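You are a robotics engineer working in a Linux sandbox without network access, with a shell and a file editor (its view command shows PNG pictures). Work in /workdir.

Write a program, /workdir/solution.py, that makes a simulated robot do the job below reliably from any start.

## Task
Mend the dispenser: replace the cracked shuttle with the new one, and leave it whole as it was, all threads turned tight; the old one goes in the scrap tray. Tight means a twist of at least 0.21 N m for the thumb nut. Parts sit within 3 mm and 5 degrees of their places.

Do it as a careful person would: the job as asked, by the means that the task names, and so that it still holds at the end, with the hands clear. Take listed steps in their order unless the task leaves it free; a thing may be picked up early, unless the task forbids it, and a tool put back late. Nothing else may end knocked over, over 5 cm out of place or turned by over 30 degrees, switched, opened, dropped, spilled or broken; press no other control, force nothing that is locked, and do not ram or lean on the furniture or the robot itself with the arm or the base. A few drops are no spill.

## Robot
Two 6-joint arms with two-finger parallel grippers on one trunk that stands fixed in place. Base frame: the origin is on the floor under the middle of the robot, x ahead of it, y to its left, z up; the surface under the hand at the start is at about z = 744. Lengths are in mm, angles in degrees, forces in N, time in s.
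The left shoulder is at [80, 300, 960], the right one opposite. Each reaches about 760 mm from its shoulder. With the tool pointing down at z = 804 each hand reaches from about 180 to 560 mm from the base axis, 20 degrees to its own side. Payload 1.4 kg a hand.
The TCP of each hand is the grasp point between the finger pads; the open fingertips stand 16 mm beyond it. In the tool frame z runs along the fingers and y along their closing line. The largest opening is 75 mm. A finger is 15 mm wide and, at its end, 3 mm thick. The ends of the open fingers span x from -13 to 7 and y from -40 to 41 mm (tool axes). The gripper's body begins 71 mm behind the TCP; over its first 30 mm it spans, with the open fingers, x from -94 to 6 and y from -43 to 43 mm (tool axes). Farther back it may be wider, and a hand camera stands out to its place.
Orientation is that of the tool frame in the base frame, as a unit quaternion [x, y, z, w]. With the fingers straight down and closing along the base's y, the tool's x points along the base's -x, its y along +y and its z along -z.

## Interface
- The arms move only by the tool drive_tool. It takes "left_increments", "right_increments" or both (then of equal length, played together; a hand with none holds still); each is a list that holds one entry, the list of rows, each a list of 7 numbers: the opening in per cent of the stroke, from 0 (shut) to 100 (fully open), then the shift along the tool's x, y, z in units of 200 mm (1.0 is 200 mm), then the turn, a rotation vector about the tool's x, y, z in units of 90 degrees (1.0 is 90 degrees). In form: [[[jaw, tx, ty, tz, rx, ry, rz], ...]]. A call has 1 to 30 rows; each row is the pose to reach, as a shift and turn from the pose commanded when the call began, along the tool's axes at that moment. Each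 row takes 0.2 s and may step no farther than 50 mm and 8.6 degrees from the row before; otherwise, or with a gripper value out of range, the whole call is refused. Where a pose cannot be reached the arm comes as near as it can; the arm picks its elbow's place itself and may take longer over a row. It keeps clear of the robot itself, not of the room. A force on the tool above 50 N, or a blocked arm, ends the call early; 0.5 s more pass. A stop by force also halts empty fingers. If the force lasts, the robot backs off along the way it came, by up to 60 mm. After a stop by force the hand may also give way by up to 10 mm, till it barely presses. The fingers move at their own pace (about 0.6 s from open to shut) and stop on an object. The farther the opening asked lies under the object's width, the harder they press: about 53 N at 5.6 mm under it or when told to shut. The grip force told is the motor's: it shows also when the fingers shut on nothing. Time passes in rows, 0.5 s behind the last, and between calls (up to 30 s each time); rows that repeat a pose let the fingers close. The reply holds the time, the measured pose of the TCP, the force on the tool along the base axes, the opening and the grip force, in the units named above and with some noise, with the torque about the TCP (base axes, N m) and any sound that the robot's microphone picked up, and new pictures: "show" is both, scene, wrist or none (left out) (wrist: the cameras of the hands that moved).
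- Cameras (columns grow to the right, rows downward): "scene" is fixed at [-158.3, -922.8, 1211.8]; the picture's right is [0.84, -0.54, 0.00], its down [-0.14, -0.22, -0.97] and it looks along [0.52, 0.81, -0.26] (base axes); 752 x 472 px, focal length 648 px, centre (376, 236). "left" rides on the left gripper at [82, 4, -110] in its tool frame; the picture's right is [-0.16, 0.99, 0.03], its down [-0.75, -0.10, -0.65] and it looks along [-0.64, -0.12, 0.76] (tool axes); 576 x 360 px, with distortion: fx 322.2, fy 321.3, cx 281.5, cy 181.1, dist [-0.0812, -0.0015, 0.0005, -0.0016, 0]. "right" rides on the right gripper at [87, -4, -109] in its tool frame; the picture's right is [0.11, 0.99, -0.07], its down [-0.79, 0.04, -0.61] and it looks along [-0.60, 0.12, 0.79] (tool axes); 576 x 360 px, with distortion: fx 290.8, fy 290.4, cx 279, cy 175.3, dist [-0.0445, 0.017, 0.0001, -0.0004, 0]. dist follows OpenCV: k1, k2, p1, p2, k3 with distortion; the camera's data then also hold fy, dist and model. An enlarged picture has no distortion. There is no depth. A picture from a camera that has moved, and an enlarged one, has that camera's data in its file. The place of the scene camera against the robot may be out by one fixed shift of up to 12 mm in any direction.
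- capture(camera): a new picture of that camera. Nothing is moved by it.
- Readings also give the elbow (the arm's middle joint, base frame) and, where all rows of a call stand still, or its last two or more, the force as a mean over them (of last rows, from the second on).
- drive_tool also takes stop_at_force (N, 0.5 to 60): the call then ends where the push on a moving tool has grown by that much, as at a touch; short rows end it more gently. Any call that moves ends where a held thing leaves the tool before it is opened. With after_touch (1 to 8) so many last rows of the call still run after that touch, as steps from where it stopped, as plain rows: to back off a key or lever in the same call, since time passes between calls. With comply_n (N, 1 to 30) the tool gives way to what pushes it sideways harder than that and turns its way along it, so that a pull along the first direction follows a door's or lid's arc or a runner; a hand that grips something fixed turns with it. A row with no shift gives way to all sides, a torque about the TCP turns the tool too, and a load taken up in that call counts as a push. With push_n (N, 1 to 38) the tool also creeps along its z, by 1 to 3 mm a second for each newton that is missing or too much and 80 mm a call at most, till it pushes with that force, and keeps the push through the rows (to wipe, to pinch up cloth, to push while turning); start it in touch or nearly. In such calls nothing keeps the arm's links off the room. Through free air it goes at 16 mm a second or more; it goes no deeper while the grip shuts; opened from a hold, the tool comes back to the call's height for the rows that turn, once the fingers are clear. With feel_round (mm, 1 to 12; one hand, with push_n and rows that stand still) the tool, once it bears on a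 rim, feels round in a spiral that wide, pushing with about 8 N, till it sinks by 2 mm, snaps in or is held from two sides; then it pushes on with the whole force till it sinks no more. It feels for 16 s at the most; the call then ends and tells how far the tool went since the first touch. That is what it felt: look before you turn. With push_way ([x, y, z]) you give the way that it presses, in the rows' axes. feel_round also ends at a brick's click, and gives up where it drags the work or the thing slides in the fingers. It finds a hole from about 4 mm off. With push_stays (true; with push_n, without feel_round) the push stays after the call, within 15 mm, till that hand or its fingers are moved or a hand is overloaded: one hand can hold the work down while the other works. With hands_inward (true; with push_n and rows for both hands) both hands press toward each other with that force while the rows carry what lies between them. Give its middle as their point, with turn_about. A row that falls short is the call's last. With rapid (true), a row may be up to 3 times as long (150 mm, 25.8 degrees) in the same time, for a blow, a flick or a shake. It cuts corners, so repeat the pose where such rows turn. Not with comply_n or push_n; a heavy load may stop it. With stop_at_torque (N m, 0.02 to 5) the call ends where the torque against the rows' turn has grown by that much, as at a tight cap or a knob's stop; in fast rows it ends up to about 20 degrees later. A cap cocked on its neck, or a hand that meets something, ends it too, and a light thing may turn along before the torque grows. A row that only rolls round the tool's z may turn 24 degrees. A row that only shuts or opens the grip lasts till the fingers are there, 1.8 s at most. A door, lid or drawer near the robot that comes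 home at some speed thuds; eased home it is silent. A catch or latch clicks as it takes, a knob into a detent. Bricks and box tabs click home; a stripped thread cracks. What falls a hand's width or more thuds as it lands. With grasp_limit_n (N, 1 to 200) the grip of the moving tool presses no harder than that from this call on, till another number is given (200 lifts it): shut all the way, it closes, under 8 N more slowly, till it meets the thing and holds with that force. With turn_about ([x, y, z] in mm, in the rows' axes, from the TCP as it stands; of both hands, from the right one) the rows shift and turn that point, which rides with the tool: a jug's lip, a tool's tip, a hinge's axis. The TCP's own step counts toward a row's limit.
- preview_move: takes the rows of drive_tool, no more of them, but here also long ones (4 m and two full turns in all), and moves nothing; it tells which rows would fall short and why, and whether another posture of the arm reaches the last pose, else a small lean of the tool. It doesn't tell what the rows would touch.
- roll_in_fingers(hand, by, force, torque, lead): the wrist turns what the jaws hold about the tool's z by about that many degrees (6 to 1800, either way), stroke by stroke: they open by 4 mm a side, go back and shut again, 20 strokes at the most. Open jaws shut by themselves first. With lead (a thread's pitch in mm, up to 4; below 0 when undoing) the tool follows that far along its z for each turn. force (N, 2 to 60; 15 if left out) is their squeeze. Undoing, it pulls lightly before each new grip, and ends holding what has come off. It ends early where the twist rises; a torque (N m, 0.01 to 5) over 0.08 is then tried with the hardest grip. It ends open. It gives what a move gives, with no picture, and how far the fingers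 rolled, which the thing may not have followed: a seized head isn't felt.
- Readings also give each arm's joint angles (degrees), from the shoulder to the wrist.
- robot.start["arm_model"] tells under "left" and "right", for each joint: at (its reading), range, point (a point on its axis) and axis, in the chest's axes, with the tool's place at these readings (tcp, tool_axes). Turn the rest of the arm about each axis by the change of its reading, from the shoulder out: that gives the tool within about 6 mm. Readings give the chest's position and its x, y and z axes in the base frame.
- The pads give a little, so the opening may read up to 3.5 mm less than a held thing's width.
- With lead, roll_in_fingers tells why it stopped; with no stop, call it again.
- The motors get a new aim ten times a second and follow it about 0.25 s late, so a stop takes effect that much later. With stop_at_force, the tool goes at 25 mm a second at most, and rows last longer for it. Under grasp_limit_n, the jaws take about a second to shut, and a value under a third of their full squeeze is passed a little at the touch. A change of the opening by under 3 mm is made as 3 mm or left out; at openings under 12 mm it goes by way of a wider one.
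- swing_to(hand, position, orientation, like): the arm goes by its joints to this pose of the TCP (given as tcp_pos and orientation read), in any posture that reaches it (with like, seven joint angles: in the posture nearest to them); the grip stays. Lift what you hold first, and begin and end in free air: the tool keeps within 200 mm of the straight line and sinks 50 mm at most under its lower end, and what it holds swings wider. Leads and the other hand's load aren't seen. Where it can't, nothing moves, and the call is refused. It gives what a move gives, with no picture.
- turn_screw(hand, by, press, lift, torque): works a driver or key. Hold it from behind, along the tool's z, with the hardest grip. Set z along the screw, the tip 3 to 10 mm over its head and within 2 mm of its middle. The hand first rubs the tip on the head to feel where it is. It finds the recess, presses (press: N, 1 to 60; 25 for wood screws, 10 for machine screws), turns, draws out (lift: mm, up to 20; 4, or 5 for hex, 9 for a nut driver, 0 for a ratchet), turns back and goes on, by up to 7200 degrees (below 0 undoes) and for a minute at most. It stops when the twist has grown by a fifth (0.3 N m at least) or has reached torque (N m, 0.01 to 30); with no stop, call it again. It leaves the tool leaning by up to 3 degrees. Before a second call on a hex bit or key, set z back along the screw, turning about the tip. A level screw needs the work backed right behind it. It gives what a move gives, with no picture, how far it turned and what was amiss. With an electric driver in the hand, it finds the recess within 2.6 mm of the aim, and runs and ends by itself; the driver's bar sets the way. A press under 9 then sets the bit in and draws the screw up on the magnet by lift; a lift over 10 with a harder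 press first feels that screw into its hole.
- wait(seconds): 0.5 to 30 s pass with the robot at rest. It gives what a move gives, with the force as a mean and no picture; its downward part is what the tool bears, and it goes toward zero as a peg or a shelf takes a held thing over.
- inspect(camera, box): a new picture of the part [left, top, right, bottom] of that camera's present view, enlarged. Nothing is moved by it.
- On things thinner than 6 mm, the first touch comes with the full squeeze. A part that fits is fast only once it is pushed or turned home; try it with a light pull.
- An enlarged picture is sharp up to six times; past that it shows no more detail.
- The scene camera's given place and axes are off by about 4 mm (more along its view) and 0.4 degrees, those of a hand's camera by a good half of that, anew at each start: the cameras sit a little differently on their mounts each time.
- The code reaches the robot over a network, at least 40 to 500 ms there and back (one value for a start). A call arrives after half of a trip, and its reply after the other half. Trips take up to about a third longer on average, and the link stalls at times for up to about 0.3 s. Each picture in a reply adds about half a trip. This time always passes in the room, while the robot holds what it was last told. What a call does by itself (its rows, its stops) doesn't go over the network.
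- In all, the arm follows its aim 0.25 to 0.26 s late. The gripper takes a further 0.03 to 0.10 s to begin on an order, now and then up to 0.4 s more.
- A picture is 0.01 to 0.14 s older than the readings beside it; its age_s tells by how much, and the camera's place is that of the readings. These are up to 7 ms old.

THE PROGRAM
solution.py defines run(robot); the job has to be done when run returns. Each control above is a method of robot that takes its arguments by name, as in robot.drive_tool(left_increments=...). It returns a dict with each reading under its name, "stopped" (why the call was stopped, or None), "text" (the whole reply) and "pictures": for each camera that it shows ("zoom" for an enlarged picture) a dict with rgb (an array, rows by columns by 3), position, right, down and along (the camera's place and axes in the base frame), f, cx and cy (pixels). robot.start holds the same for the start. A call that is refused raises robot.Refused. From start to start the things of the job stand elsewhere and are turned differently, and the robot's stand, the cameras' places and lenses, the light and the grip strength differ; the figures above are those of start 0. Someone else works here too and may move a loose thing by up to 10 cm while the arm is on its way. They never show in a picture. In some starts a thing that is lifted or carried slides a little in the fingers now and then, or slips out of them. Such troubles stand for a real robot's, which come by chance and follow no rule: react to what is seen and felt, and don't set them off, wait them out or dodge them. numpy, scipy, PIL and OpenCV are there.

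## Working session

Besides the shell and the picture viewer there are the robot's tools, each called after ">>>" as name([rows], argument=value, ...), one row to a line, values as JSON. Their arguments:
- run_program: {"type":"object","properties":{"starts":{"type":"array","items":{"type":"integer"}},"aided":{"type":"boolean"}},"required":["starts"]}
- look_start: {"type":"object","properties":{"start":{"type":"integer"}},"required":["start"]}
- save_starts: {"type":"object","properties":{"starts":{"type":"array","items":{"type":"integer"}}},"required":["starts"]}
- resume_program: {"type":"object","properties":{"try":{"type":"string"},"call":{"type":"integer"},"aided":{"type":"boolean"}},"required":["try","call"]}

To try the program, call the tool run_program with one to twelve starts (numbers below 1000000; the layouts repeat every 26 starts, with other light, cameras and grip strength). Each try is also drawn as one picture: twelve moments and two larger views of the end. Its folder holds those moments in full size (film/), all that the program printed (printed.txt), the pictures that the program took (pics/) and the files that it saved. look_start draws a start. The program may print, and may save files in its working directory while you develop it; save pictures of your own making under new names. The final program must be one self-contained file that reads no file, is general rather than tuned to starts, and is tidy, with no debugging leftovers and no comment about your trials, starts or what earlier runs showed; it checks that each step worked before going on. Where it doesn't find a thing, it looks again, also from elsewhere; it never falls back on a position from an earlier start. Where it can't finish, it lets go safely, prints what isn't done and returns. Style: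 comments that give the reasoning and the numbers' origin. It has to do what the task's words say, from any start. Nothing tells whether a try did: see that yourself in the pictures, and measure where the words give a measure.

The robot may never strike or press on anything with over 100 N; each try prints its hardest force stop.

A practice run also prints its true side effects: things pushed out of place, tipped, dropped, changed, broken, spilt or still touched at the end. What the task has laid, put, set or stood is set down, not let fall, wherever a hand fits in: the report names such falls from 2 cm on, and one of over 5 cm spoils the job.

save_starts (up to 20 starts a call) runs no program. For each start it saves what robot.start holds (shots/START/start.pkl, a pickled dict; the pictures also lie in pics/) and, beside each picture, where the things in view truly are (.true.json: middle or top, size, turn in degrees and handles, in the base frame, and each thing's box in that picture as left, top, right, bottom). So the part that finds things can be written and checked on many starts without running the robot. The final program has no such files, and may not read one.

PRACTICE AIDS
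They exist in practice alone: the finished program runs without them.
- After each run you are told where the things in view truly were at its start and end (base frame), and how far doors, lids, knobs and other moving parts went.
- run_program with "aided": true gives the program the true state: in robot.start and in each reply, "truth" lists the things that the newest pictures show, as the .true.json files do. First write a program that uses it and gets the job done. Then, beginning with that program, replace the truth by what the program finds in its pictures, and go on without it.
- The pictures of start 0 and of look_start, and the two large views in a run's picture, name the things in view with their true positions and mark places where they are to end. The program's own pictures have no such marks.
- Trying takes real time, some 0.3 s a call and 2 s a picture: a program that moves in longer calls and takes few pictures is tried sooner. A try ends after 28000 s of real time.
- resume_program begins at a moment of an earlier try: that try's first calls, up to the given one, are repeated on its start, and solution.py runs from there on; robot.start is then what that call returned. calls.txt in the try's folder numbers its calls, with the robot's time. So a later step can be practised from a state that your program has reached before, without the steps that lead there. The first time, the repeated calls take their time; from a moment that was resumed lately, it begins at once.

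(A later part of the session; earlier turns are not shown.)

View /tmp/a.png

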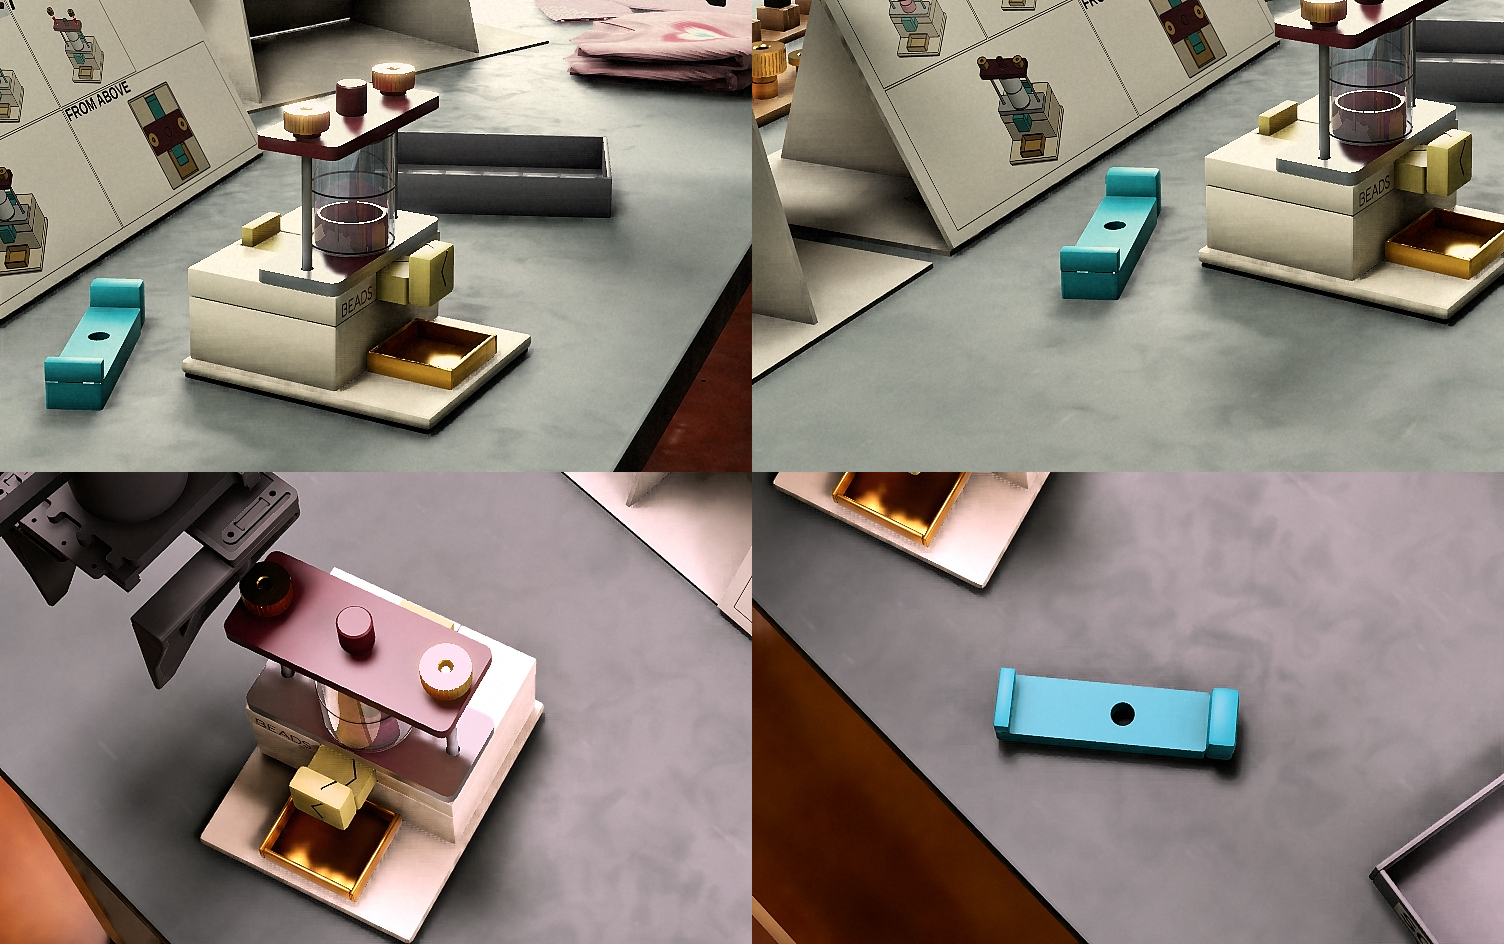

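```bash
cd /workdir && cat > solution.py <<'E'
import numpy as np, pickle
def run(robot):
    tr=robot.start.get('truth')
    sc=robot.start['pictures']['scene']
    def proj(p):
        d=np.array(p)-sc['position']; z=d@sc['along']
        return sc['cx']+sc['f']*(d@sc['right'])/z, sc['cy']+sc['f']*(d@sc['down'])/z, z
    for t in tr:
        if t['name'] in('dispenser base',):
            for dz in (-30,40):
                u,v,z=proj(np.array(t['centre'])+[0,0,dz]); h=39
                r=robot.inspect(camera='scene',box=[int(u-h),int(v-h),int(u+h),int(v+h)])
        if t['name']=='shuttle':
            u,v,z=proj(np.array(t['centre'])); h=39
            r=robot.inspect(camera='scene',box=[int(u-h),int(v-h),int(u+h),int(v+h)])
    if abs(sc['f']-322.1)<1:
        for b in ([260,135,345,200],[345,135,430,200],[260,185,345,250],[345,185,430,250]):
            r=robot.inspect(camera='scene',box=b); print(r['text'])
E
```

```text
(no output)
```

>>> run_program(starts=[8,12,21], aided=true)

```text
start 8: the program ran to its end; ended at 2 s after 7 calls; force stops 0; side effects: none; picture: runs/004_start8/film.png
truly, at the start (base frame, mm): dispenser base middle [453.0, 181.0, 827.0], turned -63.0 degrees; shuttle middle [396.0, 0.0, 757.0], turned -149.0 degrees; guide plate middle [458.0, 184.0, 815.0], turned -63.0 degrees; pink hopper cone middle [458.0, 184.0, 825.0], turned -63.0 degrees; hopper tube middle [458.0, 184.0, 856.0], turned -63.0 degrees; top plate middle [458.0, 184.0, 903.0], turned -63.0 degrees; thumb nut middle [434.0, 231.0, 909.0], turned -63.0 degrees; thumb nut middle [482.0, 138.0, 909.0], turned -63.0 degrees; cracked shuttle middle [461.0, 186.0, 809.0], turned -63.0 degrees; scrap tray top [406.0, -152.0, 745.0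], turned -108.0 degrees; scrap tray middle [406.0, -152.0, 756.0], turned -108.0 degrees; folded pink t-shirt middle [319.0, -586.0, 771.0], turned -94.0 degrees; kit leaflet middle [616.0, -521.0, 877.0], turned 70.0 degrees; folded pink t-shirt middle [322.0, -593.0, 751.0], turned -97.0 degrees; spinner leaflet middle [736.0, 403.0, 877.0], turned 85.0 degrees; dispenser leaflet middle [692.0, -35.0, 877.0], turned -95.0 degrees
truly, at the end (base frame, mm): dispenser base middle [453.0, 181.0, 827.0], turned -63.0 degrees; shuttle middle [396.0, 0.0, 757.0], turned -149.0 degrees; guide plate middle [458.0, 184.0, 815.0], turned -63.0 degrees; pink hopper cone middle [458.0, 184.0, 825.0], turned -63.0 degrees; hopper tube middle [458.0, 184.0, 856.0], turned -63.0 degrees; top plate middle [458.0, 184.0, 903.0], turned -63.0 degrees; thumb nut middle [434.0, 231.0, 909.0], turned -63.0 degrees; thumb nut middle [482.0, 138.0, 909.0], turned -63.0 degrees; cracked shuttle middle [461.0, 186.0, 809.0], turned -63.0 degrees; scrap tray top [406.0, -152.0, 745.0], turned -108.0 degrees; scrap tray middle [406.0, -152.0, 756.0], turned -108.0 degrees; folded pink t-shirt middle [319.0, -586.0, 771.0], turned -94.0 degrees; kit leaflet middle [616.0, -521.0, 877.0], turned 70.0 degrees; folded pink t-shirt middle [322.0, -593.0, 751.0], turned -97.0 degrees; spinner leaflet middle [736.0, 403.0, 877.0], turned 85.0 degrees; dispenser leaflet middle [692.0, -35.0, 877.0], turned -95.0 degrees
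7.26 times; it has an f, cx and cy of its own
7.26 times; it has an f, cx and cy of its own
7.26 times; it has an f, cx and cy of its own
7.26 times; it has an f, cx and cy of its own

start 12: the program ran to its end; ended at 0 s after 3 calls; force stops 0; side effects: none; picture: runs/004_start12/film.png
truly, at the start (base frame, mm): dispenser base middle [405.0, 291.0, 811.0], turned -101.0 degrees; shuttle middle [353.0, 110.0, 748.0], turned 133.0 degrees; guide plate middle [410.0, 290.0, 800.0], turned -101.0 degrees; pink hopper cone middle [410.0, 290.0, 809.0], turned -101.0 degrees; hopper tube middle [410.0, 290.0, 837.0], turned -101.0 degrees; top plate middle [410.0, 290.0, 880.0], turned -101.0 degrees; thumb nut middle [420.0, 336.0, 885.0], turned -101.0 degrees; thumb nut middle [401.0, 244.0, 885.0], turned -101.0 degrees; cracked shuttle middle [413.0, 289.0, 795.0], turned -101.0 degrees; scrap tray top [399.0, -139.0, 738.0], turned -106.0 degrees; scrap tray middle [399.0, -139.0, 750.0], turned -106.0 degrees; folded pink t-shirt middle [331.0, -562.0, 764.0], turned -91.0 degrees; folded pink t-shirt middle [335.0, -569.0, 744.0], turned -94.0 degrees; kit leaflet middle [657.0, -464.0, 872.0], turned 94.0 degrees; dispenser leaflet middle [676.0, 8.0, 872.0], turned -92.0 degrees
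truly, at the end (base frame, mm): dispenser base middle [405.0, 291.0, 811.0], turned -101.0 degrees; shuttle middle [353.0, 110.0, 748.0], turned 133.0 degrees; guide plate middle [410.0, 290.0, 800.0], turned -101.0 degrees; pink hopper cone middle [410.0, 290.0, 809.0], turned -101.0 degrees; hopper tube middle [410.0, 290.0, 837.0], turned -101.0 degrees; top plate middle [410.0, 290.0, 880.0], turned -101.0 degrees; thumb nut middle [420.0, 336.0, 885.0], turned -101.0 degrees; thumb nut middle [401.0, 244.0, 885.0], turned -101.0 degrees; cracked shuttle middle [413.0, 289.0, 795.0], turned -101.0 degrees; scrap tray top [399.0, -139.0, 738.0], turned -106.0 degrees; scrap tray middle [399.0, -139.0, 750.0], turned -106.0 degrees; folded pink t-shirt middle [331.0, -562.0, 764.0], turned -91.0 degrees; folded pink t-shirt middle [335.0, -569.0, 744.0], turned -94.0 degrees; kit leaflet middle [657.0, -464.0, 872.0], turned 94.0 degrees; dispenser leaflet middle [676.0, 8.0, 872.0], turned -92.0 degrees

start 21: the program ran to its end; ended at 0 s after 3 calls; force stops 0; side effects: none; picture: runs/004_start21/film.png
truly, at the start (base frame, mm): dispenser base middle [485.0, 218.0, 835.0], turned -62.0 degrees; shuttle middle [545.0, 45.0, 765.0], turned 80.0 degrees; guide plate middle [490.0, 221.0, 823.0], turned -62.0 degrees; pink hopper cone middle [490.0, 221.0, 833.0], turned -62.0 degrees; hopper tube middle [490.0, 221.0, 863.0], turned -62.0 degrees; top plate middle [490.0, 221.0, 910.0], turned -62.0 degrees; thumb nut middle [466.0, 267.0, 916.0], turned -62.0 degrees; thumb nut middle [514.0, 175.0, 916.0], turned -62.0 degrees; cracked shuttle middle [493.0, 222.0, 817.0], turned -62.0 degrees; scrap tray top [494.0, -181.0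, 754.0], turned -106.0 degrees; scrap tray middle [494.0, -181.0, 764.0], turned -106.0 degrees; folded pink t-shirt middle [472.0, -613.0, 780.0], turned -87.0 degrees; folded pink t-shirt middle [477.0, -620.0, 760.0], turned -90.0 degrees
truly, at the end (base frame, mm): dispenser base middle [485.0, 218.0, 835.0], turned -62.0 degrees; shuttle middle [545.0, 45.0, 765.0], turned 80.0 degrees; guide plate middle [490.0, 221.0, 823.0], turned -62.0 degrees; pink hopper cone middle [490.0, 221.0, 833.0], turned -62.0 degrees; hopper tube middle [490.0, 221.0, 863.0], turned -62.0 degrees; top plate middle [490.0, 221.0, 910.0], turned -62.0 degrees; thumb nut middle [466.0, 267.0, 916.0], turned -62.0 degrees; thumb nut middle [514.0, 175.0, 916.0], turned -62.0 degrees; cracked shuttle middle [493.0, 222.0, 817.0], turned -62.0 degrees; scrap tray top [494.0, -181.0, 754.0], turned -106.0 degrees; scrap tray middle [494.0, -181.0, 764.0], turned -106.0 degrees; folded pink t-shirt middle [472.0, -613.0, 780.0], turned -87.0 degrees; folded pink t-shirt middle [477.0, -620.0, 760.0], turned -90.0 degrees
```

```bash
cd /workdir && mkdir -p tools && cat > tools/mont.py <<'E'
import sys,glob
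from PIL import Image, ImageDraw
# mont.py out cols scale files...
out,cols,sc=sys.argv[1],int(sys.argv[2]),float(sys.argv[3])
fs=sys.argv[4:]
ims=[Image.open(f).convert('RGB') for f in fs]
ims=[i.resize((int(i.width*sc),int(i.height*sc)),Image.LANCZOS) for i in ims]
w=max(i.width for i in ims);h=max(i.height for i in ims)
rows=(len(ims)+cols-1)//cols
im=Image.new('RGB',(w*cols,h*rows))
d=ImageDraw.Draw(im)
for k,i in enumerate(ims):
    im.paste(i,(w*(k%cols),h*(k//cols)))
    d.text((w*(k%cols)+3,h*(k//cols)+3),'/'.join(fs[k].split('/')[-3:]).replace('pics/',''),fill=(255,255,0))
im.save(out,quality=90)
E
python3 tools/mont.py /tmp/a.jpg 2 1 runs/004_start8/pics/00[4-7]_zoom.png; python3 tools/mont.py /tmp/b.jpg 3 0.9 runs/004_start{8,12,21}/pics/00[1-3]_zoom.png
```

```text
(no output)
```

View /tmp/a.jpg

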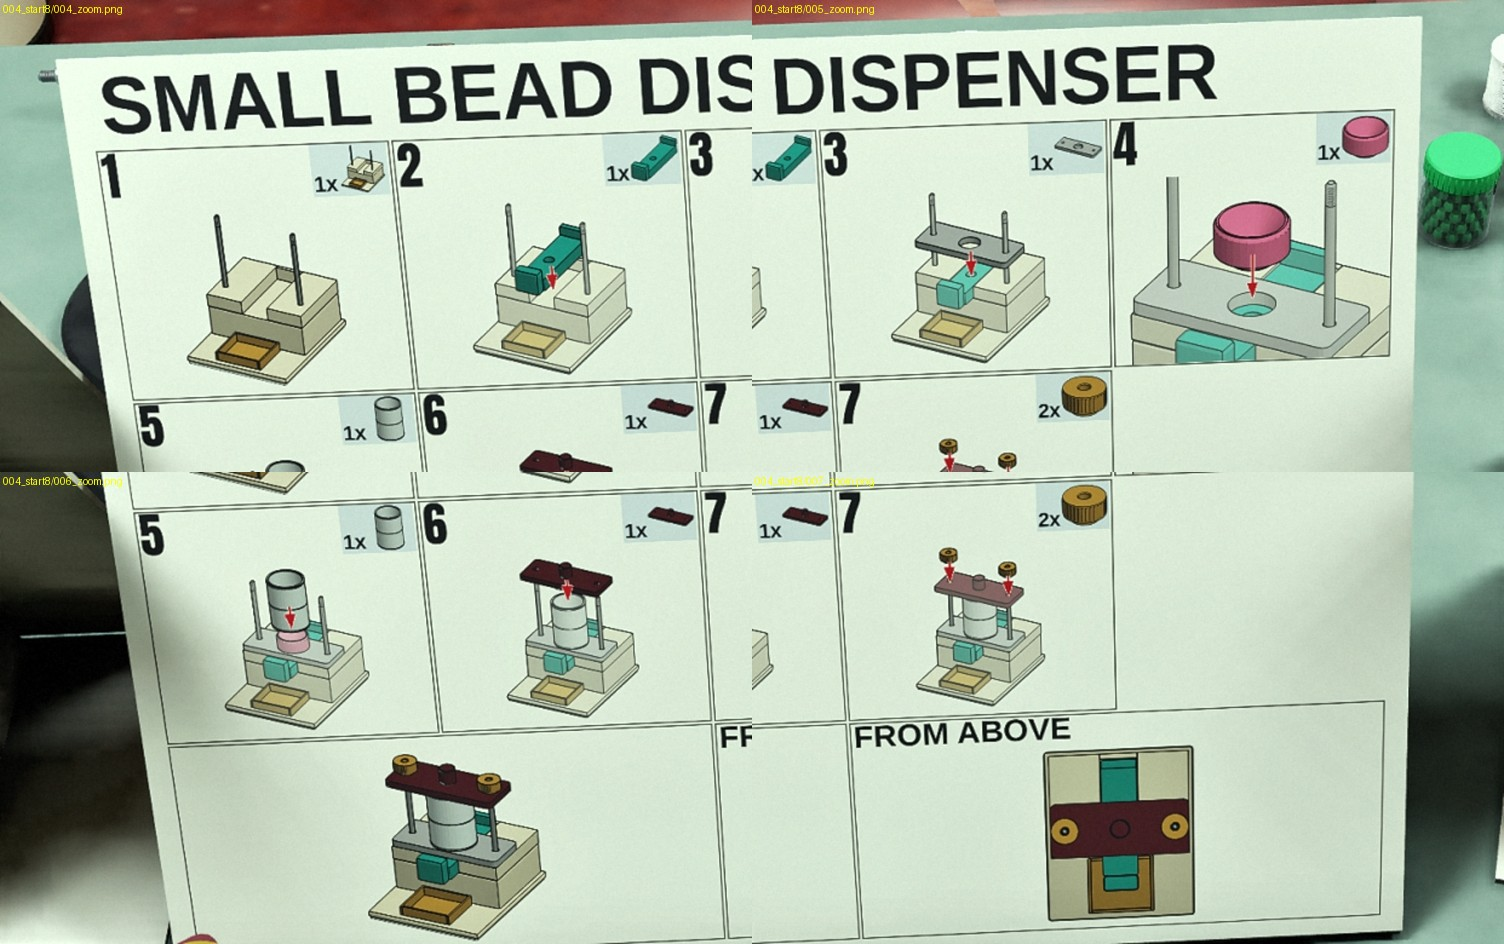

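View /tmp/b.jpg

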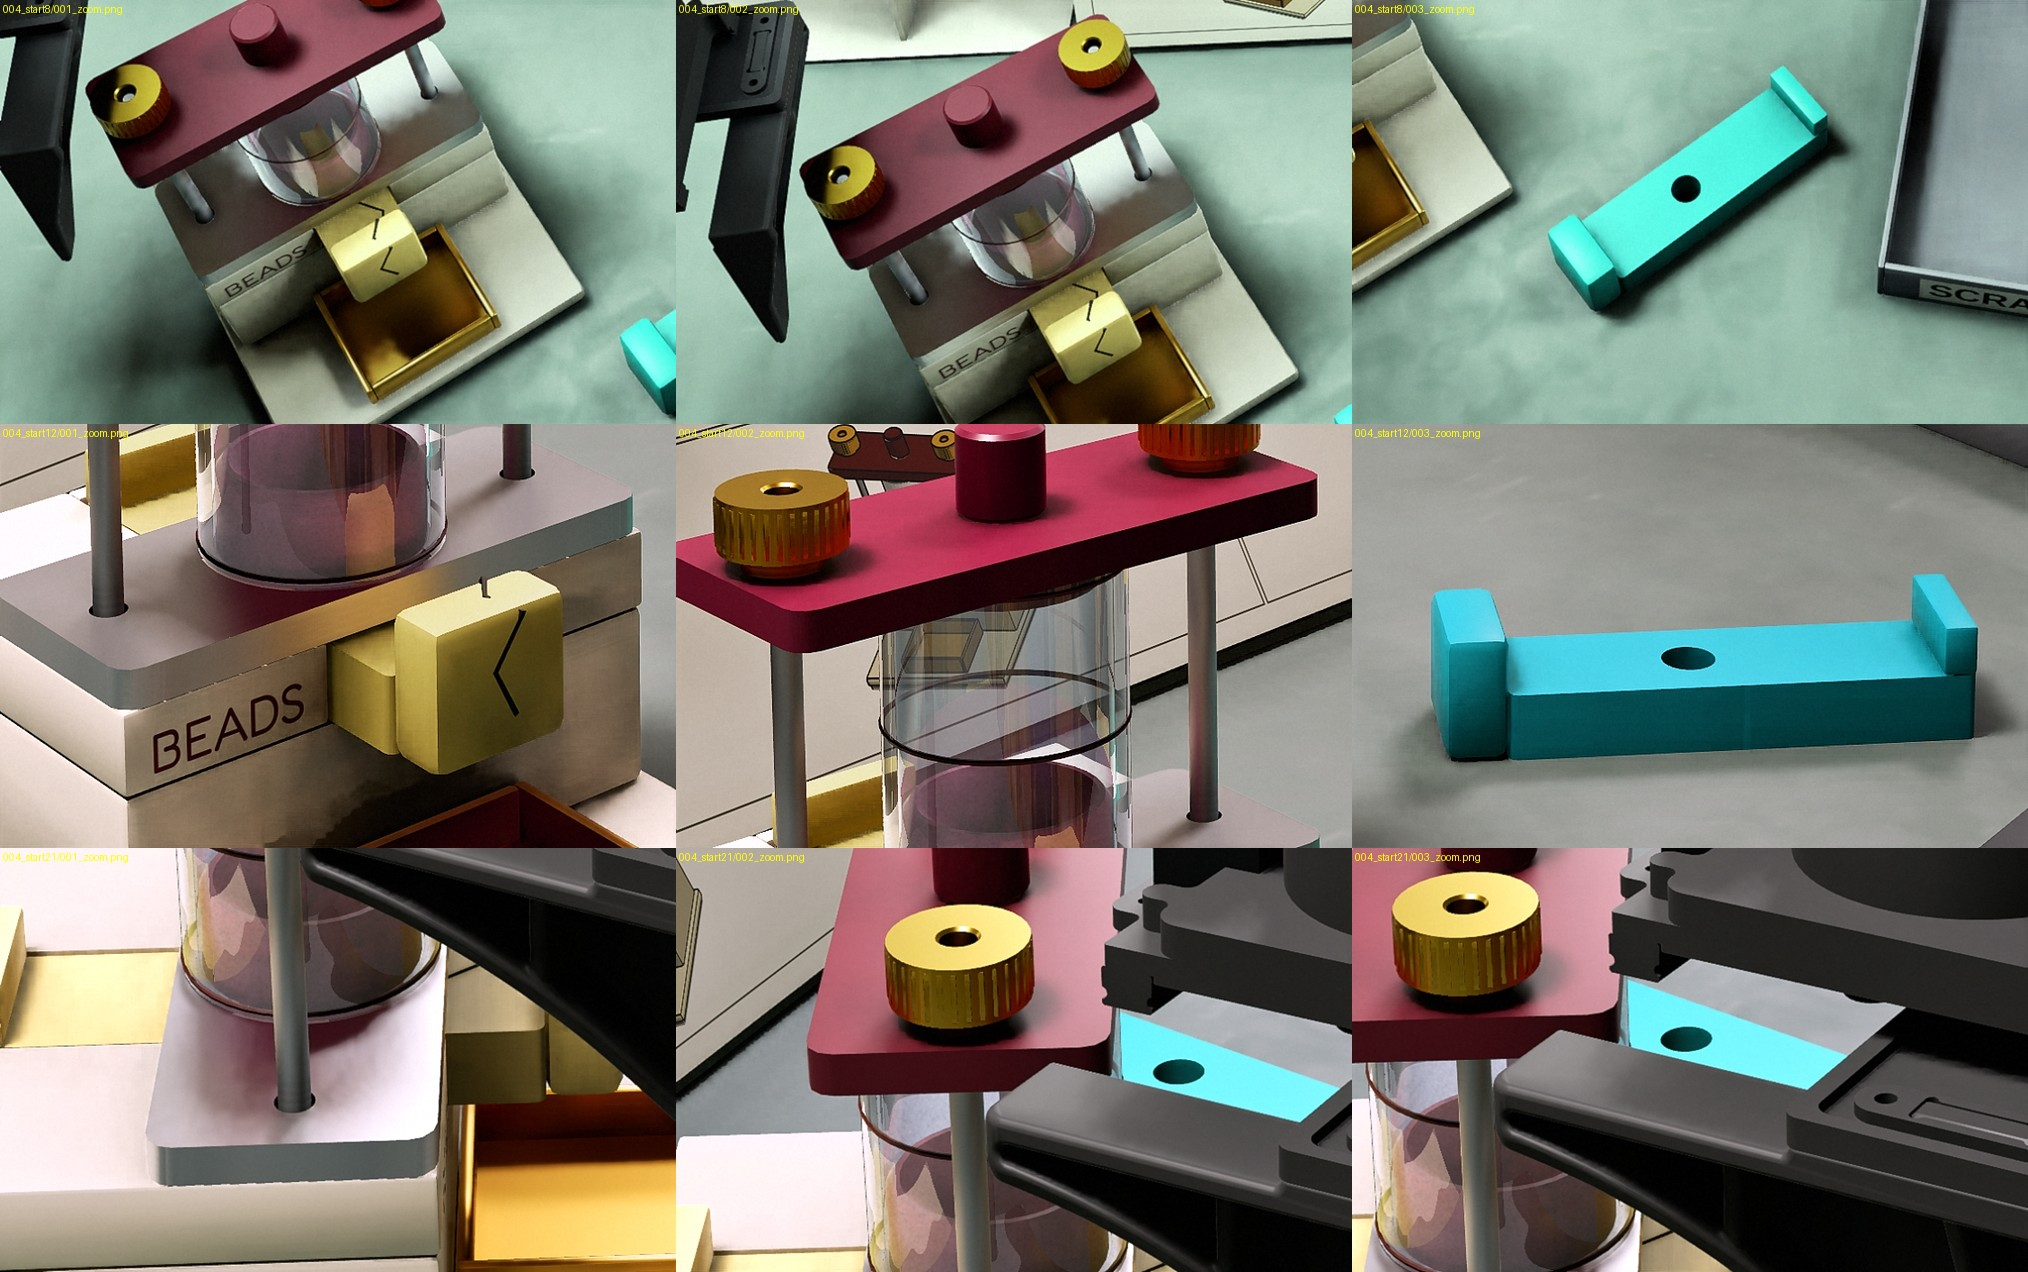

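```bash
cd /workdir && mkdir -p src && cat > src/kin.py <<'E'
import numpy as np
from scipy.spatial.transform import Rotation

def rot(v):
    """Rotation matrix of a rotation vector in degrees."""
    return Rotation.from_rotvec(np.radians(v)).as_matrix()
def rotvec(R):
    return np.degrees(Rotation.from_matrix(R).as_rotvec())
def pose(R=None, p=(0, 0, 0)):
    T = np.eye(4)
    if R is not None: T[:3, :3] = R
    T[:3, 3] = p
    return T
def inv(T):
    return pose(T[:3, :3].T, -T[:3, :3].T @ T[:3, 3])
def apply(T, P):
    return np.asarray(P, float) @ T[:3, :3].T + T[:3, 3]
DOWN = np.diag([-1., 1., -1.])
def tool_R(heading, tilt):
    """fingers closing level; they lean by tilt toward heading."""
    return rot([0, 0, heading]) @ rot([0, -tilt, 0]) @ DOWN
J = [0, 1, 3, 4, 5, 6]
class Kin:
    def __init__(s, start, side):
        m = start['arm_model'][side]
        s.chest = pose(np.array(start['chest axes']).T, start['chest position'])
        s.at = np.array(m['at'])[J]; s.range = np.array(m['range'])[J]
        s.point = apply(s.chest, np.array(m['point'])[J]); s.axis = np.array(m['axis'])[J] @ s.chest[:3, :3].T
        s.axis /= np.linalg.norm(s.axis, axis=1)[:, None]
        u, _, vt = np.linalg.svd(np.array(m['tool_axes']).T)
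        s.T0 = s.chest @ pose(u @ vt, m['tcp'])
    def fk(s, q, full=False):
        Rs = Rotation.from_rotvec(s.axis * np.radians(np.asarray(q) - s.at)[:, None]).as_matrix()
        T = np.eye(4); P = []; A = []
        for R, p, a in zip(Rs, s.point, s.axis):
            P.append(T[:3, :3] @ p + T[:3, 3]); A.append(T[:3, :3] @ a)
            T = T @ pose(R, p - R @ p)
        T = T @ s.T0
        return (T, np.array(P), np.array(A)) if full else T
    def jac(s, q):
        T, P, A = s.fk(q, True)
        return T, np.vstack([np.cross(A, T[:3, 3] - P).T * np.pi / 180, A.T])
    def ik(s, G, q, margin=2):
        q = np.array(q, float); W = np.array([1, 1, 1, 4, 4, 4.])
        for _ in range(40):
            T, Jm = s.jac(q)
            e = np.r_[G[:3, 3] - T[:3, 3], rotvec(G[:3, :3] @ T[:3, :3].T)] * W
            if np.abs(e).max() < .01: break
            Jm = Jm * W[:, None]
            d = np.linalg.solve(Jm.T @ Jm + .02 * np.eye(6), Jm.T @ e)
            q = np.clip(q + d * min(1, 20 / np.abs(d).max()), s.range[:, 0] + margin, s.range[:, 1] - margin)
        return q, np.abs(e).max()
def read_pose(r, side):
    return pose(Rotation.from_quat(r[side + '_orientation']).as_matrix(), r[side + '_tcp_pos'])
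def read_q(r, side):
    return np.array(r[side + '_joint angles'])[J]
E
cat > src/explib.py <<'E'
import pickle, time
LOG=[]
class Rec:
    def __init__(s, robot): s.r=robot; s.start=robot.start; s.Refused=robot.Refused; s.last=robot.start; s.f=open('log.txt','w'); LOG.append(('start',{},robot.start,{})); s.note={}
    def __getattr__(s, name):
        def call(**k):
            t=time.time(); r=getattr(s.r,name)(**k)
            LOG.append((name,k,r,dict(s.note)))
            if 'left_tcp_pos' in r: s.last=r
            s.f.write(f"#{len(LOG)-1} {name} { {a:(b if 'incr' not in a else len(b[0])) for a,b in k.items()} } real {time.time()-t:.1f}s\n{r['text']}\n"); s.f.flush()
            return r
        return call
    def save(s): pickle.dump(LOG,open('log.pkl','wb'))
class Arm:
    def __init__(s, robot, side):
        s.r=robot; s.side=side; s.kin=Kin(robot.start,side) if 'arm_model' in robot.start else None; s.cmd=read_pose(robot.start,side); s.jaw=100
    @property
    def T(s): return read_pose(s.r.last,s.side)
    @property
    def q(s): return read_q(s.r.last,s.side)
    def rows(s,G,step=30,turn=7,hold=0):
        D=inv(s.cmd)@G; v=rotvec(D[:3,:3]); n=max(1,int(np.ceil(max(np.linalg.norm(D[:3,3])/step,np.linalg.norm(v)/turn))))
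        rows=[[s.jaw,*(D[:3,3]*k/n/200),*(v*k/n/90)] for k in range(1,n+1)]
        return [[float(x) for x in r] for r in rows+[rows[-1]]*hold]
    def move(s,G,step=30,turn=7,hold=0,jaw=None,**k):
        if jaw is not None: s.jaw=jaw
        rows=s.rows(G,step,turn,hold); s.r.note[s.side]=G
        r=s.r.drive_tool(**{s.side+'_increments':[rows]},**k); s.cmd=G.copy(); return r
    def swing(s,G):
        s.r.note[s.side]=G
        r=s.r.swing_to(hand=s.side,position=G[:3,3].tolist(),orientation=Rotation.from_matrix(G[:3,:3]).as_quat().tolist()); s.cmd=G.copy(); return r
def run(robot):
    R=Rec(robot)
    try: main(R)
    finally: R.save()
E
cat > src/e1.py <<'E'
def main(R):
    L=Arm(R,'left'); Rr=Arm(R,'right')
    tr={t['name']:t for t in R.start['truth']}
    c=np.array(tr['top plate']['centre'])
    R.preview_move(left_increments=[[[100,0,0,-.5,0,0,0]]])
    R.preview_move(left_increments=[[[100,-2,0,-.5,0,0,0]]])
    L.move(pose(L.cmd[:3,:3],L.cmd[:3,3]+[-40,0,130]))
    Rr.move(pose(Rr.cmd[:3,:3],Rr.cmd[:3,3]+[-40,0,130]))
    rng=np.random.default_rng(1)
    az=np.degrees(np.arctan2(c[1]-300,c[0]-60))
    n=0
    while n<24:
        h=az+rng.uniform(-70,70); tilt=rng.uniform(-20,30); 
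        Rt=tool_R(h,tilt); along=Rt@[-.62,0,.78]; down=Rt@[-.78,0,-.62]
        cam=c+[0,0,-60]-along*rng.uniform(250,330)+down*rng.uniform(20,70)
        G=pose(Rt,cam-Rt@[85,0,-110])
        if G[2,3]<c[2]+60 and np.linalg.norm(G[:2,3]-c[:2])<150 or G[2,3]<c[2]: continue
        q,e=L.kin.ik(G,L.q,5)
        if e>.1: continue
        up=L.cmd.copy(); up[2,3]=max(up[2,3],c[2]+70); 
        if up[2,3]>L.cmd[2,3]: L.move(up)
        up=G.copy(); up[2,3]=max(up[2,3],c[2]+70)
        if up[2,3]>G[2,3]: L.move(up)
        L.move(G,hold=2); R.capture(camera='left'); n+=1
    G=pose(tool_R(az,15),c+[-60,20,70]); L.swing(G); R.capture(camera='left')
    for ax in range(3):
        for d in [1,2,3,4,5,6,7,8,7,6,5,4,3,2,1,0,-1,-2,-3,-4,0]:
            H=G.copy(); H[ax,3]+=d; L.move(H)
            if ax==1: R.capture(camera='left')
    R.wait(seconds=3)
    R.inspect(camera='left',box=[200,100,392,220])
E
cat src/kin.py src/explib.py src/e1.py > solution.py
```

```text
(no output)
```

>>> run_program(starts=[23,16], aided=true)

```text
start 23: the program ran to its end; ended at 125 s after 154 calls; force stops 0; side effects: none; picture: runs/005_start23/film.png
truly, at the start (base frame, mm): dispenser base middle [470.0, 229.0, 823.0], turned -90.0 degrees; shuttle middle [409.0, -14.0, 760.0], turned 108.0 degrees; guide plate middle [475.0, 229.0, 812.0], turned -90.0 degrees; pink hopper cone middle [475.0, 229.0, 821.0], turned -90.0 degrees; hopper tube middle [475.0, 229.0, 849.0], turned -90.0 degrees; top plate middle [475.0, 229.0, 891.0], turned -90.0 degrees; thumb nut middle [475.0, 276.0, 896.0], turned -90.0 degrees; thumb nut middle [476.0, 182.0, 896.0], turned -90.0 degrees; cracked shuttle middle [478.0, 229.0, 807.0], turned -90.0 degrees;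 scrap tray top [460.0, -132.0, 750.0], turned -97.0 degrees; scrap tray middle [460.0, -132.0, 760.0], turned -97.0 degrees; folded pink t-shirt middle [424.0, -621.0, 776.0], turned -90.0 degrees; folded pink t-shirt middle [428.0, -628.0, 756.0], turned -93.0 degrees; spinner leaflet middle [772.0, 394.0, 884.0], turned 89.0 degrees; kit leaflet middle [746.0, -544.0, 884.0], turned 75.0 degrees; dispenser leaflet middle [759.0, -46.0, 884.0], turned -91.0 degrees
truly, at the end (base frame, mm): dispenser base middle [470.0, 229.0, 823.0], turned -90.0 degrees; shuttle middle [409.0, -14.0, 760.0], turned 108.0 degrees; guide plate middle [475.0, 229.0, 812.0], turned -90.0 degrees; pink hopper cone middle [475.0, 229.0, 821.0], turned -90.0 degrees; hopper tube middle [475.0, 229.0, 849.0], turned -90.0 degrees; top plate middle [475.0, 229.0, 891.0], turned -90.0 degrees; thumb nut middle [475.0, 276.0, 896.0], turned -90.0 degrees; thumb nut middle [476.0, 182.0, 896.0], turned -90.0 degrees; cracked shuttle middle [478.0, 229.0, 807.0], turned -90.0 degrees; scrap tray top [460.0, -132.0, 750.0], turned -97.0 degrees; scrap tray middle [460.0, -132.0, 760.0], turned -97.0 degrees; folded pink t-shirt middle [424.0, -621.0, 776.0], turned -90.0 degrees; spinner leaflet middle [772.0, 394.0, 884.0], turned 89.0 degrees; folded pink t-shirt middle [428.0, -628.0, 756.0], turned -93.0 degrees

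start 16: the program ran to its end; ended at 156 s after 165 calls; force stops 0; side effects: none; picture: runs/005_start16/film.png
truly, at the start (base frame, mm): dispenser base middle [522.0, 196.0, 818.0], turned -61.0 degrees; shuttle middle [469.0, -54.0, 751.0], turned 78.0 degrees; guide plate middle [527.0, 198.0, 807.0], turned -61.0 degrees; pink hopper cone middle [527.0, 198.0, 817.0], turned -61.0 degrees; hopper tube middle [527.0, 198.0, 846.0], turned -61.0 degrees; top plate middle [527.0, 198.0, 891.0], turned -61.0 degrees; thumb nut middle [502.0, 242.0, 897.0], turned -61.0 degrees; thumb nut middle [551.0, 154.0, 897.0], turned -61.0 degrees; cracked shuttle middle [529.0, 200.0, 801.0], turned -61.0 degrees; scrap tray top [532.0, -173.0, 740.0], turned -77.0 degrees; scrap tray middle [532.0, -173.0, 751.0], turned -77.0 degrees; folded pink t-shirt middle [546.0, -582.0, 766.0], turned -83.0 degrees; folded pink t-shirt middle [551.0, -588.0, 746.0], turned -86.0 degrees; spinner leaflet middle [769.0, 468.0, 868.0], turned 96.0 degrees
truly, at the end (base frame, mm): dispenser base middle [522.0, 196.0, 818.0], turned -61.0 degrees; shuttle middle [469.0, -54.0, 751.0], turned 78.0 degrees; guide plate middle [527.0, 198.0, 807.0], turned -61.0 degrees; pink hopper cone middle [527.0, 198.0, 817.0], turned -61.0 degrees; hopper tube middle [527.0, 198.0, 846.0], turned -61.0 degrees; top plate middle [527.0, 198.0, 891.0], turned -61.0 degrees; thumb nut middle [502.0, 242.0, 897.0], turned -61.0 degrees; thumb nut middle [551.0, 154.0, 897.0], turned -61.0 degrees; cracked shuttle middle [529.0, 200.0, 801.0], turned -61.0 degrees; scrap tray top [532.0, -173.0, 740.0], turned -77.0 degrees; scrap tray middle [532.0, -173.0, 751.0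], turned -77.0 degrees; dispenser leaflet middle [812.0, 31.0, 868.0], turned -86.0 degrees; folded pink t-shirt middle [546.0, -582.0, 766.0], turned -83.0 degrees; spinner leaflet middle [769.0, 468.0, 868.0], turned 96.0 degrees; folded pink t-shirt middle [551.0, -588.0, 746.0], turned -86.0 degrees
```

```bash
cd /workdir; ls runs/*23; head -c 3500 runs/005_start23/log.txt; grep '^#' runs/005_start23/log.txt | sed -n '5,14p'; tail -n 22 runs/005_start23/log.txt
```

```text
calls.txt
film
film.png
log.pkl
log.txt
pics
printed.txt
solution.py
#1 preview_move {'left_increments': 1} real 0.1s
every row is in reach
#2 preview_move {'left_increments': 1} real 0.1s
left hand would fall short: row 1 (row 1: joint 4 at its end (1 is at the shoulder); short by 300.0 mm and 0.0 degrees; no clear posture reaches the last pose from here)
#3 drive_tool {'left_increments': 5} real 0.8s
time_s: 1.6
left_tcp_pos: [355.1, 299.3, 1013.6]
left_orientation: [0.004, 1.0, 0.002, -0.006]
left_ft_force: [-1.6, -0.4, -3.0]
left_ft_torque: [0.01, -0.04, -0.01]
left_gripper_width: 75.0
left_grip_force: 0.1
left_joint angles: [0.3, 16.0, 0.0, 78.7, 86.0, 90.2, -0.3]
left_elbow: [152.9, 299.9, 1213.8]
right_tcp_pos: [396.9, -302.6, 883.7]
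right_orientation: [0.0, 1.0, -0.002, 0.0]
right_ft_force: [-0.4, 0.0, -0.3]
right_ft_torque: [0.0, -0.05, 0.0]
right_gripper_width: 75.0
right_grip_force: 0.1
right_joint angles: [-0.3, 26.8, 0.0, 93.5, 59.8, 90.2, -0.3]
right_elbow: [199.0, -301.0, 1195.9]
left joints allow a turn about the tool's z of: [120.0, -120.0]
chest position: [0.2, -0.3, 960.0]
chest axes: [[1.0, 0.0, 0.0], [0.0, 1.0, 0.0], [0.0, 0.0, 1.0]]
head pan, tilt: [10.7, 54.7]
#4 drive_tool {'right_increments': 5} real 0.8s
time_s: 3.2
left_tcp_pos: [355.1, 299.4, 1013.6]
left_orientation: [0.004, 1.0, 0.002, -0.006]
left_ft_force: [-1.2, 0.3, -1.1]
left_ft_torque: [0.0, -0.01, 0.04]
left_gripper_width: 75.0
left_grip_force: 0.1
left_joint angles: [0.3, 16.0, 0.0, 78.7, 85.9, 90.2, -0.3]
left_elbow: [152.9, 299.9, 1213.8]
right_tcp_pos: [356.6, -301.8, 1010.5]
right_orientation: [0.0, 1.0, -0.002, -0.004]
right_ft_force: [-1.6, -0.4, -2.7]
right_ft_torque: [0.02, -0.06, 0.02]
right_gripper_width: 75.0
right_grip_force: 0.0
right_joint angles: [-0.2, 16.0, 0.0, 79.4, 85.1, 90.2, -0.2]
right_elbow: [153.0, -299.9, 1214.1]
right joints allow a turn about the tool's z of: [120.0, -120.0]
chest position: [0.2, -0.3, 960.0]
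chest axes: [[1.0, 0.0, 0.0], [0.0, 1.0, 0.0], [0.0, 0.0, 1.0]]
head pan, tilt: [10.7, 54.7]
#5 drive_tool {'left_increments': 8} real 1.1s
time_s: 5.4
left_tcp_pos: [406.3, 278.3, 992.7]
left_orientation: [0.306, 0.952, -0.003, 0.008]
left_ft_force: [-3.1, 0.5, -0.7]
left_mean force: [-6.28, 1.29, -3.04]
left_ft_torque: [0.03, -0.02, 0.03]
left_gripper_width: 75.0
left_grip_force: 0.1
left_joint angles: [6.8, 25.0, 0.0, 70.9, 83.2, 89.5, -28.7]
left_elbow: [191.2, 283.9, 1199.1]
right_tcp_pos: [356.6, -302.0, 1010.4]
right_orientation: [0.0, 1.0, -0.002, -0.004]
right_ft_force: [-0.9, -0.7, -0.9]
right_mean force: [0.0, -0.22, -1.02]
right_ft_torque: [0.01, -0.05, 0.01]
right_gripper_width: 75.0
right_grip_force: 0.0
right_joint angles: [-0.3, 16.1, 0.0, 79.4, 85.1, 90.2, -0.2]
right_elbow: [153.0, -299.9, 1214.1]
left joints allow a turn about the tool's z of: [90.0, -150.0]
chest position: [0.2, -0.3, 960.0]
chest axes: [[1.0, 0.0, 0.0], [0.0, 1.0, 0.0], [0.0, 0.0, 1.0]]
head pan, tilt: [10.7, 54.7]
#6 capture {'camera': 'left'} real 0.7s
taken
#7 drive_tool {'left_increments': 9} real 1.3s
time_s: 8.1
left_tcp_pos: [376.1, 216.2, 970.8]
left_orientation: [-0.066, 0.985, 0.012, 0.16]
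left_ft_force: [2.3, -0.2, -0.1]
left_mean force: [4.15, -0.73, 1.62]
left_ft_torque: [0.01, 0.01, 0.0]
left_gripper_width: 75.0
left_grip_force: 0.0
left_joint angles: [15.6, 5.0, 0.0, 101.0, 56.8, 97.2, 22.1]
left_elbow: [101.1, 288.1, 1223.1]
right_tcp_pos: [356.6, -302.0, 1010.4]
right_orientation: [0.0, 1.0, -0.002, -0.004]
right_ft_force: [-1.1, -0.4, -0.6]
right_mean force: [-0.26, -0.3, -1.5]
r#5 drive_tool {'left_increments': 8} real 1.1s
#6 capture {'camera': 'left'} real 0.7s
#7 drive_tool {'left_increments': 9} real 1.3s
#8 capture {'camera': 'left'} real 0.5s
#9 drive_tool {'left_increments': 7} real 1.0s
#10 capture {'camera': 'left'} real 0.5s
#11 drive_tool {'left_increments': 16} real 1.9s
#12 capture {'camera': 'left'} real 0.7s
#13 drive_tool {'left_increments': 15} real 1.8s
#14 drive_tool {'left_increments': 3} real 0.6s
left_orientation: [0.083, 0.988, -0.012, 0.128]
left_ft_force: [-2.0, -0.6, -1.1]
left_mean force: [-1.6, -0.05, -1.19]
left_ft_torque: [-0.03, -0.02, 0.04]
left_gripper_width: 75.0
left_grip_force: 0.0
left_joint angles: [8.3, 14.7, 0.0, 91.8, 58.6, 89.5, -1.3]
left_elbow: [146.0, 286.8, 1214.9]
right_tcp_pos: [356.6, -302.0, 1010.4]
right_orientation: [0.0, 1.0, -0.002, -0.004]
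right_ft_force: [-0.4, 0.6, -0.6]
right_mean force: [-0.31, -0.04, -1.1]
right_ft_torque: [-0.02, 0.0, 0.01]
right_gripper_width: 75.0
right_grip_force: 0.0
right_joint angles: [-0.3, 16.1, 0.0, 79.4, 85.1, 90.2, -0.2]
right_elbow: [153.0, -299.9, 1214.1]
chest position: [0.2, -0.3, 960.0]
chest axes: [[1.0, 0.0, 0.0], [0.0, 1.0, 0.0], [0.0, 0.0, 1.0]]
head pan, tilt: [10.7, 54.7]
#154 inspect {'camera': 'left', 'box': [200, 100, 392, 220]} real 0.4s
2.95 times; it has an f, cx and cy of its own
```

```bash
cd /workdir && python3 tools/mont.py /tmp/a.jpg 4 0.8 $(ls runs/005_start23/pics/*left.png | sed -n '2,9p') $(ls runs/005_start16/pics/*left.png | sed -n '2,9p'); cat > tools/a1.py <<'E'
import sys,pickle; sys.path.insert(0,'src')
from kin import *
np.set_printoptions(precision=1,suppress=True,linewidth=200)
L=pickle.load(open(sys.argv[1]+'/log.pkl','rb'))
K=Kin(L[0][2],'left')
print(L[6][2].keys())
for i,(n,k,r,note) in enumerate(L):
    if n in('drive_tool','swing_to') and 'right_increments' not in k:
        G=note['left'];T=read_pose(r,'left');q=read_q(r,'left');qc,e=K.ik(G,q,0)
        if i<25 or 64<i<88: print(i,n[:2],G[:3,3],T[:3,3]-G[:3,3],rotvec(T[:3,:3]@G[:3,:3].T),'dq',q-qc,'F',r['left_ft_force'],'fk',K.fk(q)[:3,3]-T[:3,3])
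E
python3 tools/a1.py runs/005_start23
```

```text
dict_keys(['stopped', 'text', 'taken', 'truth', 'pictures'])
3 dr [ 355.7  299.1 1015.3] [-0.6  0.2 -1.7] [ 0.   0.3 -0.1] dq [ 0.   0.1  0.2 -0.  -0.  -0.2] F [-1.6, -0.4, -3.0] fk [ 0.  -0.3  0.2]
5 dr [408.1 277.7 991.1] [-1.8  0.6  1.6] [0.1 0.2 0.4] dq [-0.1 -0.1 -0.2  0.4  0.1  0.5] F [-3.1, 0.5, -0.7] fk [ 0.4 -0.   0.1]
7 dr [376.5 215.9 970.5] [-0.4  0.3  0.3] [0.1 0.4 0.1] dq [-0.1  0.2 -0.4  0.3 -0.1 -0. ] F [2.3, -0.2, -0.1] fk [ 0.6 -0.3  0.1]
9 dr [423.9 189.3 978.1] [-1.5  2.   0.8] [ 0.2 -0.  -0.3] dq [-0.1 -0.5  0.4 -0.1  0.1 -0.3] F [-3.8, 0.6, -2.0] fk [ 0.1 -0.5  0.2]
11 dr [417.  325.6 963.9] [ 2.  -0.2  0.8] [ 0.5 -0.2  0. ] dq [ 0.3  0.1 -0.3 -0.3  0.5  0.3] F [0.9, -0.6, 0.1] fk [ 0.2 -0.3 -0.1]
13 dr [369. 140. 961.] [-0.4  1.  -0.3] [-0.6  0.2 -0.3] dq [-0.3 -0.3  0.3 -0.3 -0.6 -0.5] F [-3.2, 2.4, -2.4] fk [ 0.2 -0.6  0.3]
14 dr [369.  140.  953.3] [1.5 0.  2.5] [-0.6 -0.1 -0.2] dq [-0.4 -0.1 -0.4  0.  -0.6 -0.5] F [0.2, 0.8, 2.0] fk [ 0.2 -0.  -0.3]
16 dr [369. 140. 961.] [-0.2  0.9 -1.8] [-0.4  0.3 -0.1] dq [-0.4  0.   0.4 -0.4 -0.6 -0.5] F [-0.8, 1.9, -2.1] fk [ 0.2  0.  -0.3]
17 dr [415.2 168.1 964.3] [-1.9  1.2  0.4] [ 0.2 -0.4  0.3] dq [ 0.  -0.8  1.1 -0.5  0.2  0.4] F [-2.4, 0.5, -1.2] fk [ 0.1 -0.4 -0.1]
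19 dr [347.3 195.8 963. ] [0.9 1.2 0.3] [-0.1  0.1  0.2] dq [-0.3  0.2 -0.3  0.2 -0.2  0.1] F [2.4, -1.6, 1.3] fk [ 0.1 -0.6 -0.1]
21 dr [444.  295.2 962.6] [-3.8  0.5  1.3] [ 0.2 -0.4  0.3] dq [ 0.  -1.3  1.5 -0.8  0.2  0.2] F [-3.7, -0.7, -2.1] fk [ 0.6 -0.3  0. ]
23 dr [410.5 261.9 982.7] [-0.5 -0.   0.8] [-0.2 -0.5 -0.1] dq [-0.  -0.7  0.8 -0.6 -0.2 -0.1] F [-2.0, 0.8, -1.5] fk [-0.1 -0.3 -0.3]
65 dr [438.8 275.5 967.9] [-0.8  0.2  0.7] [-0.4 -0.   0.6] dq [-0.3 -0.2  0.1  0.1 -0.5  0.3] F [-4.2, 0.5, -2.5] fk [-0.   0.1  0.1]
67 sw [415. 249. 961.] [1.7 0.  0. ] [-0.2  0.2 -0.4] dq [-0.1  0.6 -0.7  0.3 -0.3 -0.5] F [4.0, -0.1, 2.4] fk [ 0.   0.2 -0. ]
69 dr [416. 249. 961.] [ 0.6  0.7 -0.1] [-0.   0.2  0.2] dq [-0.1  0.3 -0.4  0.3 -0.1  0. ] F [-0.1, -0.1, 0.3] fk [ 0.2 -0.3  0.1]
70 dr [417. 249. 961.] [-0.4  0.2 -0.1] [-0.1  0.2  0.1] dq [-0.1  0.1 -0.1  0.2 -0.1  0.1] F [-2.2, 1.0, -1.6] fk [0.2 0.2 0.1]
71 dr [418. 249. 961.] [-1.4  0.2  0. ] [-0.1  0.2  0.1] dq [-0.1 -0.1  0.1  0.2 -0.1  0.1] F [-1.9, 0.3, -0.2] fk [ 0.2  0.2 -0. ]
72 dr [419. 249. 961.] [-0.8  0.2 -0.2] [-0.1  0.1  0.1] dq [-0.1 -0.   0.   0.1 -0.1  0.1] F [-4.6, 0.8, -1.8] fk [ 0.3 -0.1  0.3]
73 dr [420. 249. 961.] [-0.7  0.4  0.1] [-0.1  0.1  0.2] dq [-0.  -0.   0.1  0.1 -0.1  0.1] F [-1.8, -0.5, -1.9] fk [-0.3 -0.4 -0.3]
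74 dr [421. 249. 961.] [-1.8  0.  -0.2] [-0.1  0.1  0.2] dq [ 0.1 -0.3  0.4  0.1 -0.1  0.2] F [-1.9, 0.4, -0.7] fk [-0.3 -0.7 -0. ]
75 dr [422. 249. 961.] [-1.1 -0.5 -0.3] [-0.1  0.1  0.1] dq [ 0.1 -0.1  0.2  0.  -0.1  0.3] F [-7.5, 1.8, -3.6] fk [ 0.2 -0.5  0.1]
76 dr [423. 249. 961.] [-0.5  0.8  0.2] [-0.   0.1  0.3] dq [-0.1 -0.  -0.   0.1 -0.   0.2] F [1.3, -0.7, 0.5] fk [ 0.1 -0.6  0. ]
77 dr [422. 249. 961.] [0.5 0.3 0.2] [-0.1  0.   0.2] dq [-0.1  0.2 -0.3  0.2 -0.1  0.2] F [-1.4, -0.1, -0.3] fk [ 0.1 -0.1  0. ]
78 dr [421. 249. 961.] [1.4 0.3 0.2] [-0.1  0.   0.2] dq [-0.1  0.4 -0.6  0.2 -0.1  0.1] F [1.0, 0.5, 0.2] fk [ 0.6 -0.2  0.1]
79 dr [420. 249. 961.] [ 1.4 -0.3 -0.9] [-0.1  0.2  0.2] dq [ 0.1  0.5 -0.6  0.2 -0.1  0.2] F [3.3, -0.3, 1.9] fk [ 0.1 -0.7  0.4]
80 dr [419. 249. 961.] [ 1.3 -0.1 -0.5] [0.  0.3 0.2] dq [-0.   0.6 -0.6  0.3 -0.1  0.1] F [2.6, 0.4, 0.4] fk [ 0.  -0.  -0.3]
81 dr [418. 249. 961.] [ 0.8  0.2 -0.5] [0.  0.3 0.2] dq [-0.1  0.5 -0.6  0.4 -0.1  0.1] F [2.0, 0.3, 1.6] fk [ 0.2 -0.2  0.1]
82 dr [417. 249. 961.] [ 0.1  0.5 -0.4] [0.  0.3 0.2] dq [-0.1  0.4 -0.4  0.4 -0.1  0.1] F [5.3, 0.3, 1.8] fk [ 0.1 -0.2 -0.1]
83 dr [416. 249. 961.] [ 0.6  0.  -0.5] [0.  0.3 0.2] dq [-0.   0.5 -0.6  0.5 -0.1  0.1] F [1.9, -0.9, 1.6] fk [ 0.1 -0.4  0.2]
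84 dr [415. 249. 961.] [ 0.3  0.1 -0.5] [0.  0.3 0.2] dq [-0.   0.5 -0.6  0.5 -0.1  0.1] F [4.1, -0.8, 2.4] fk [ 0.1 -0.3  0.5]
85 dr [414. 249. 961.] [ 0.2  0.3 -0.4] [-0.1  0.4  0.1] dq [-0.1  0.4 -0.4  0.3 -0.1  0.1] F [1.6, 1.0, 0.8] fk [ 0.2 -0.3 -0.1]
86 dr [413. 249. 961.] [ 0.2  0.2 -1.2] [-0.1  0.4  0.1] dq [-0.1  0.4 -0.3  0.2 -0.1  0.1] F [1.5, 0.5, 0.4] fk [ 0.3 -0.1  0.1]
87 dr [412. 249. 961.] [ 0.2  0.5 -1.4] [-0.1  0.4  0.1] dq [-0.1  0.4 -0.2  0.2 -0.1  0. ] F [2.3, 0.8, 0.6] fk [-0.  -0.2  0. ]
```

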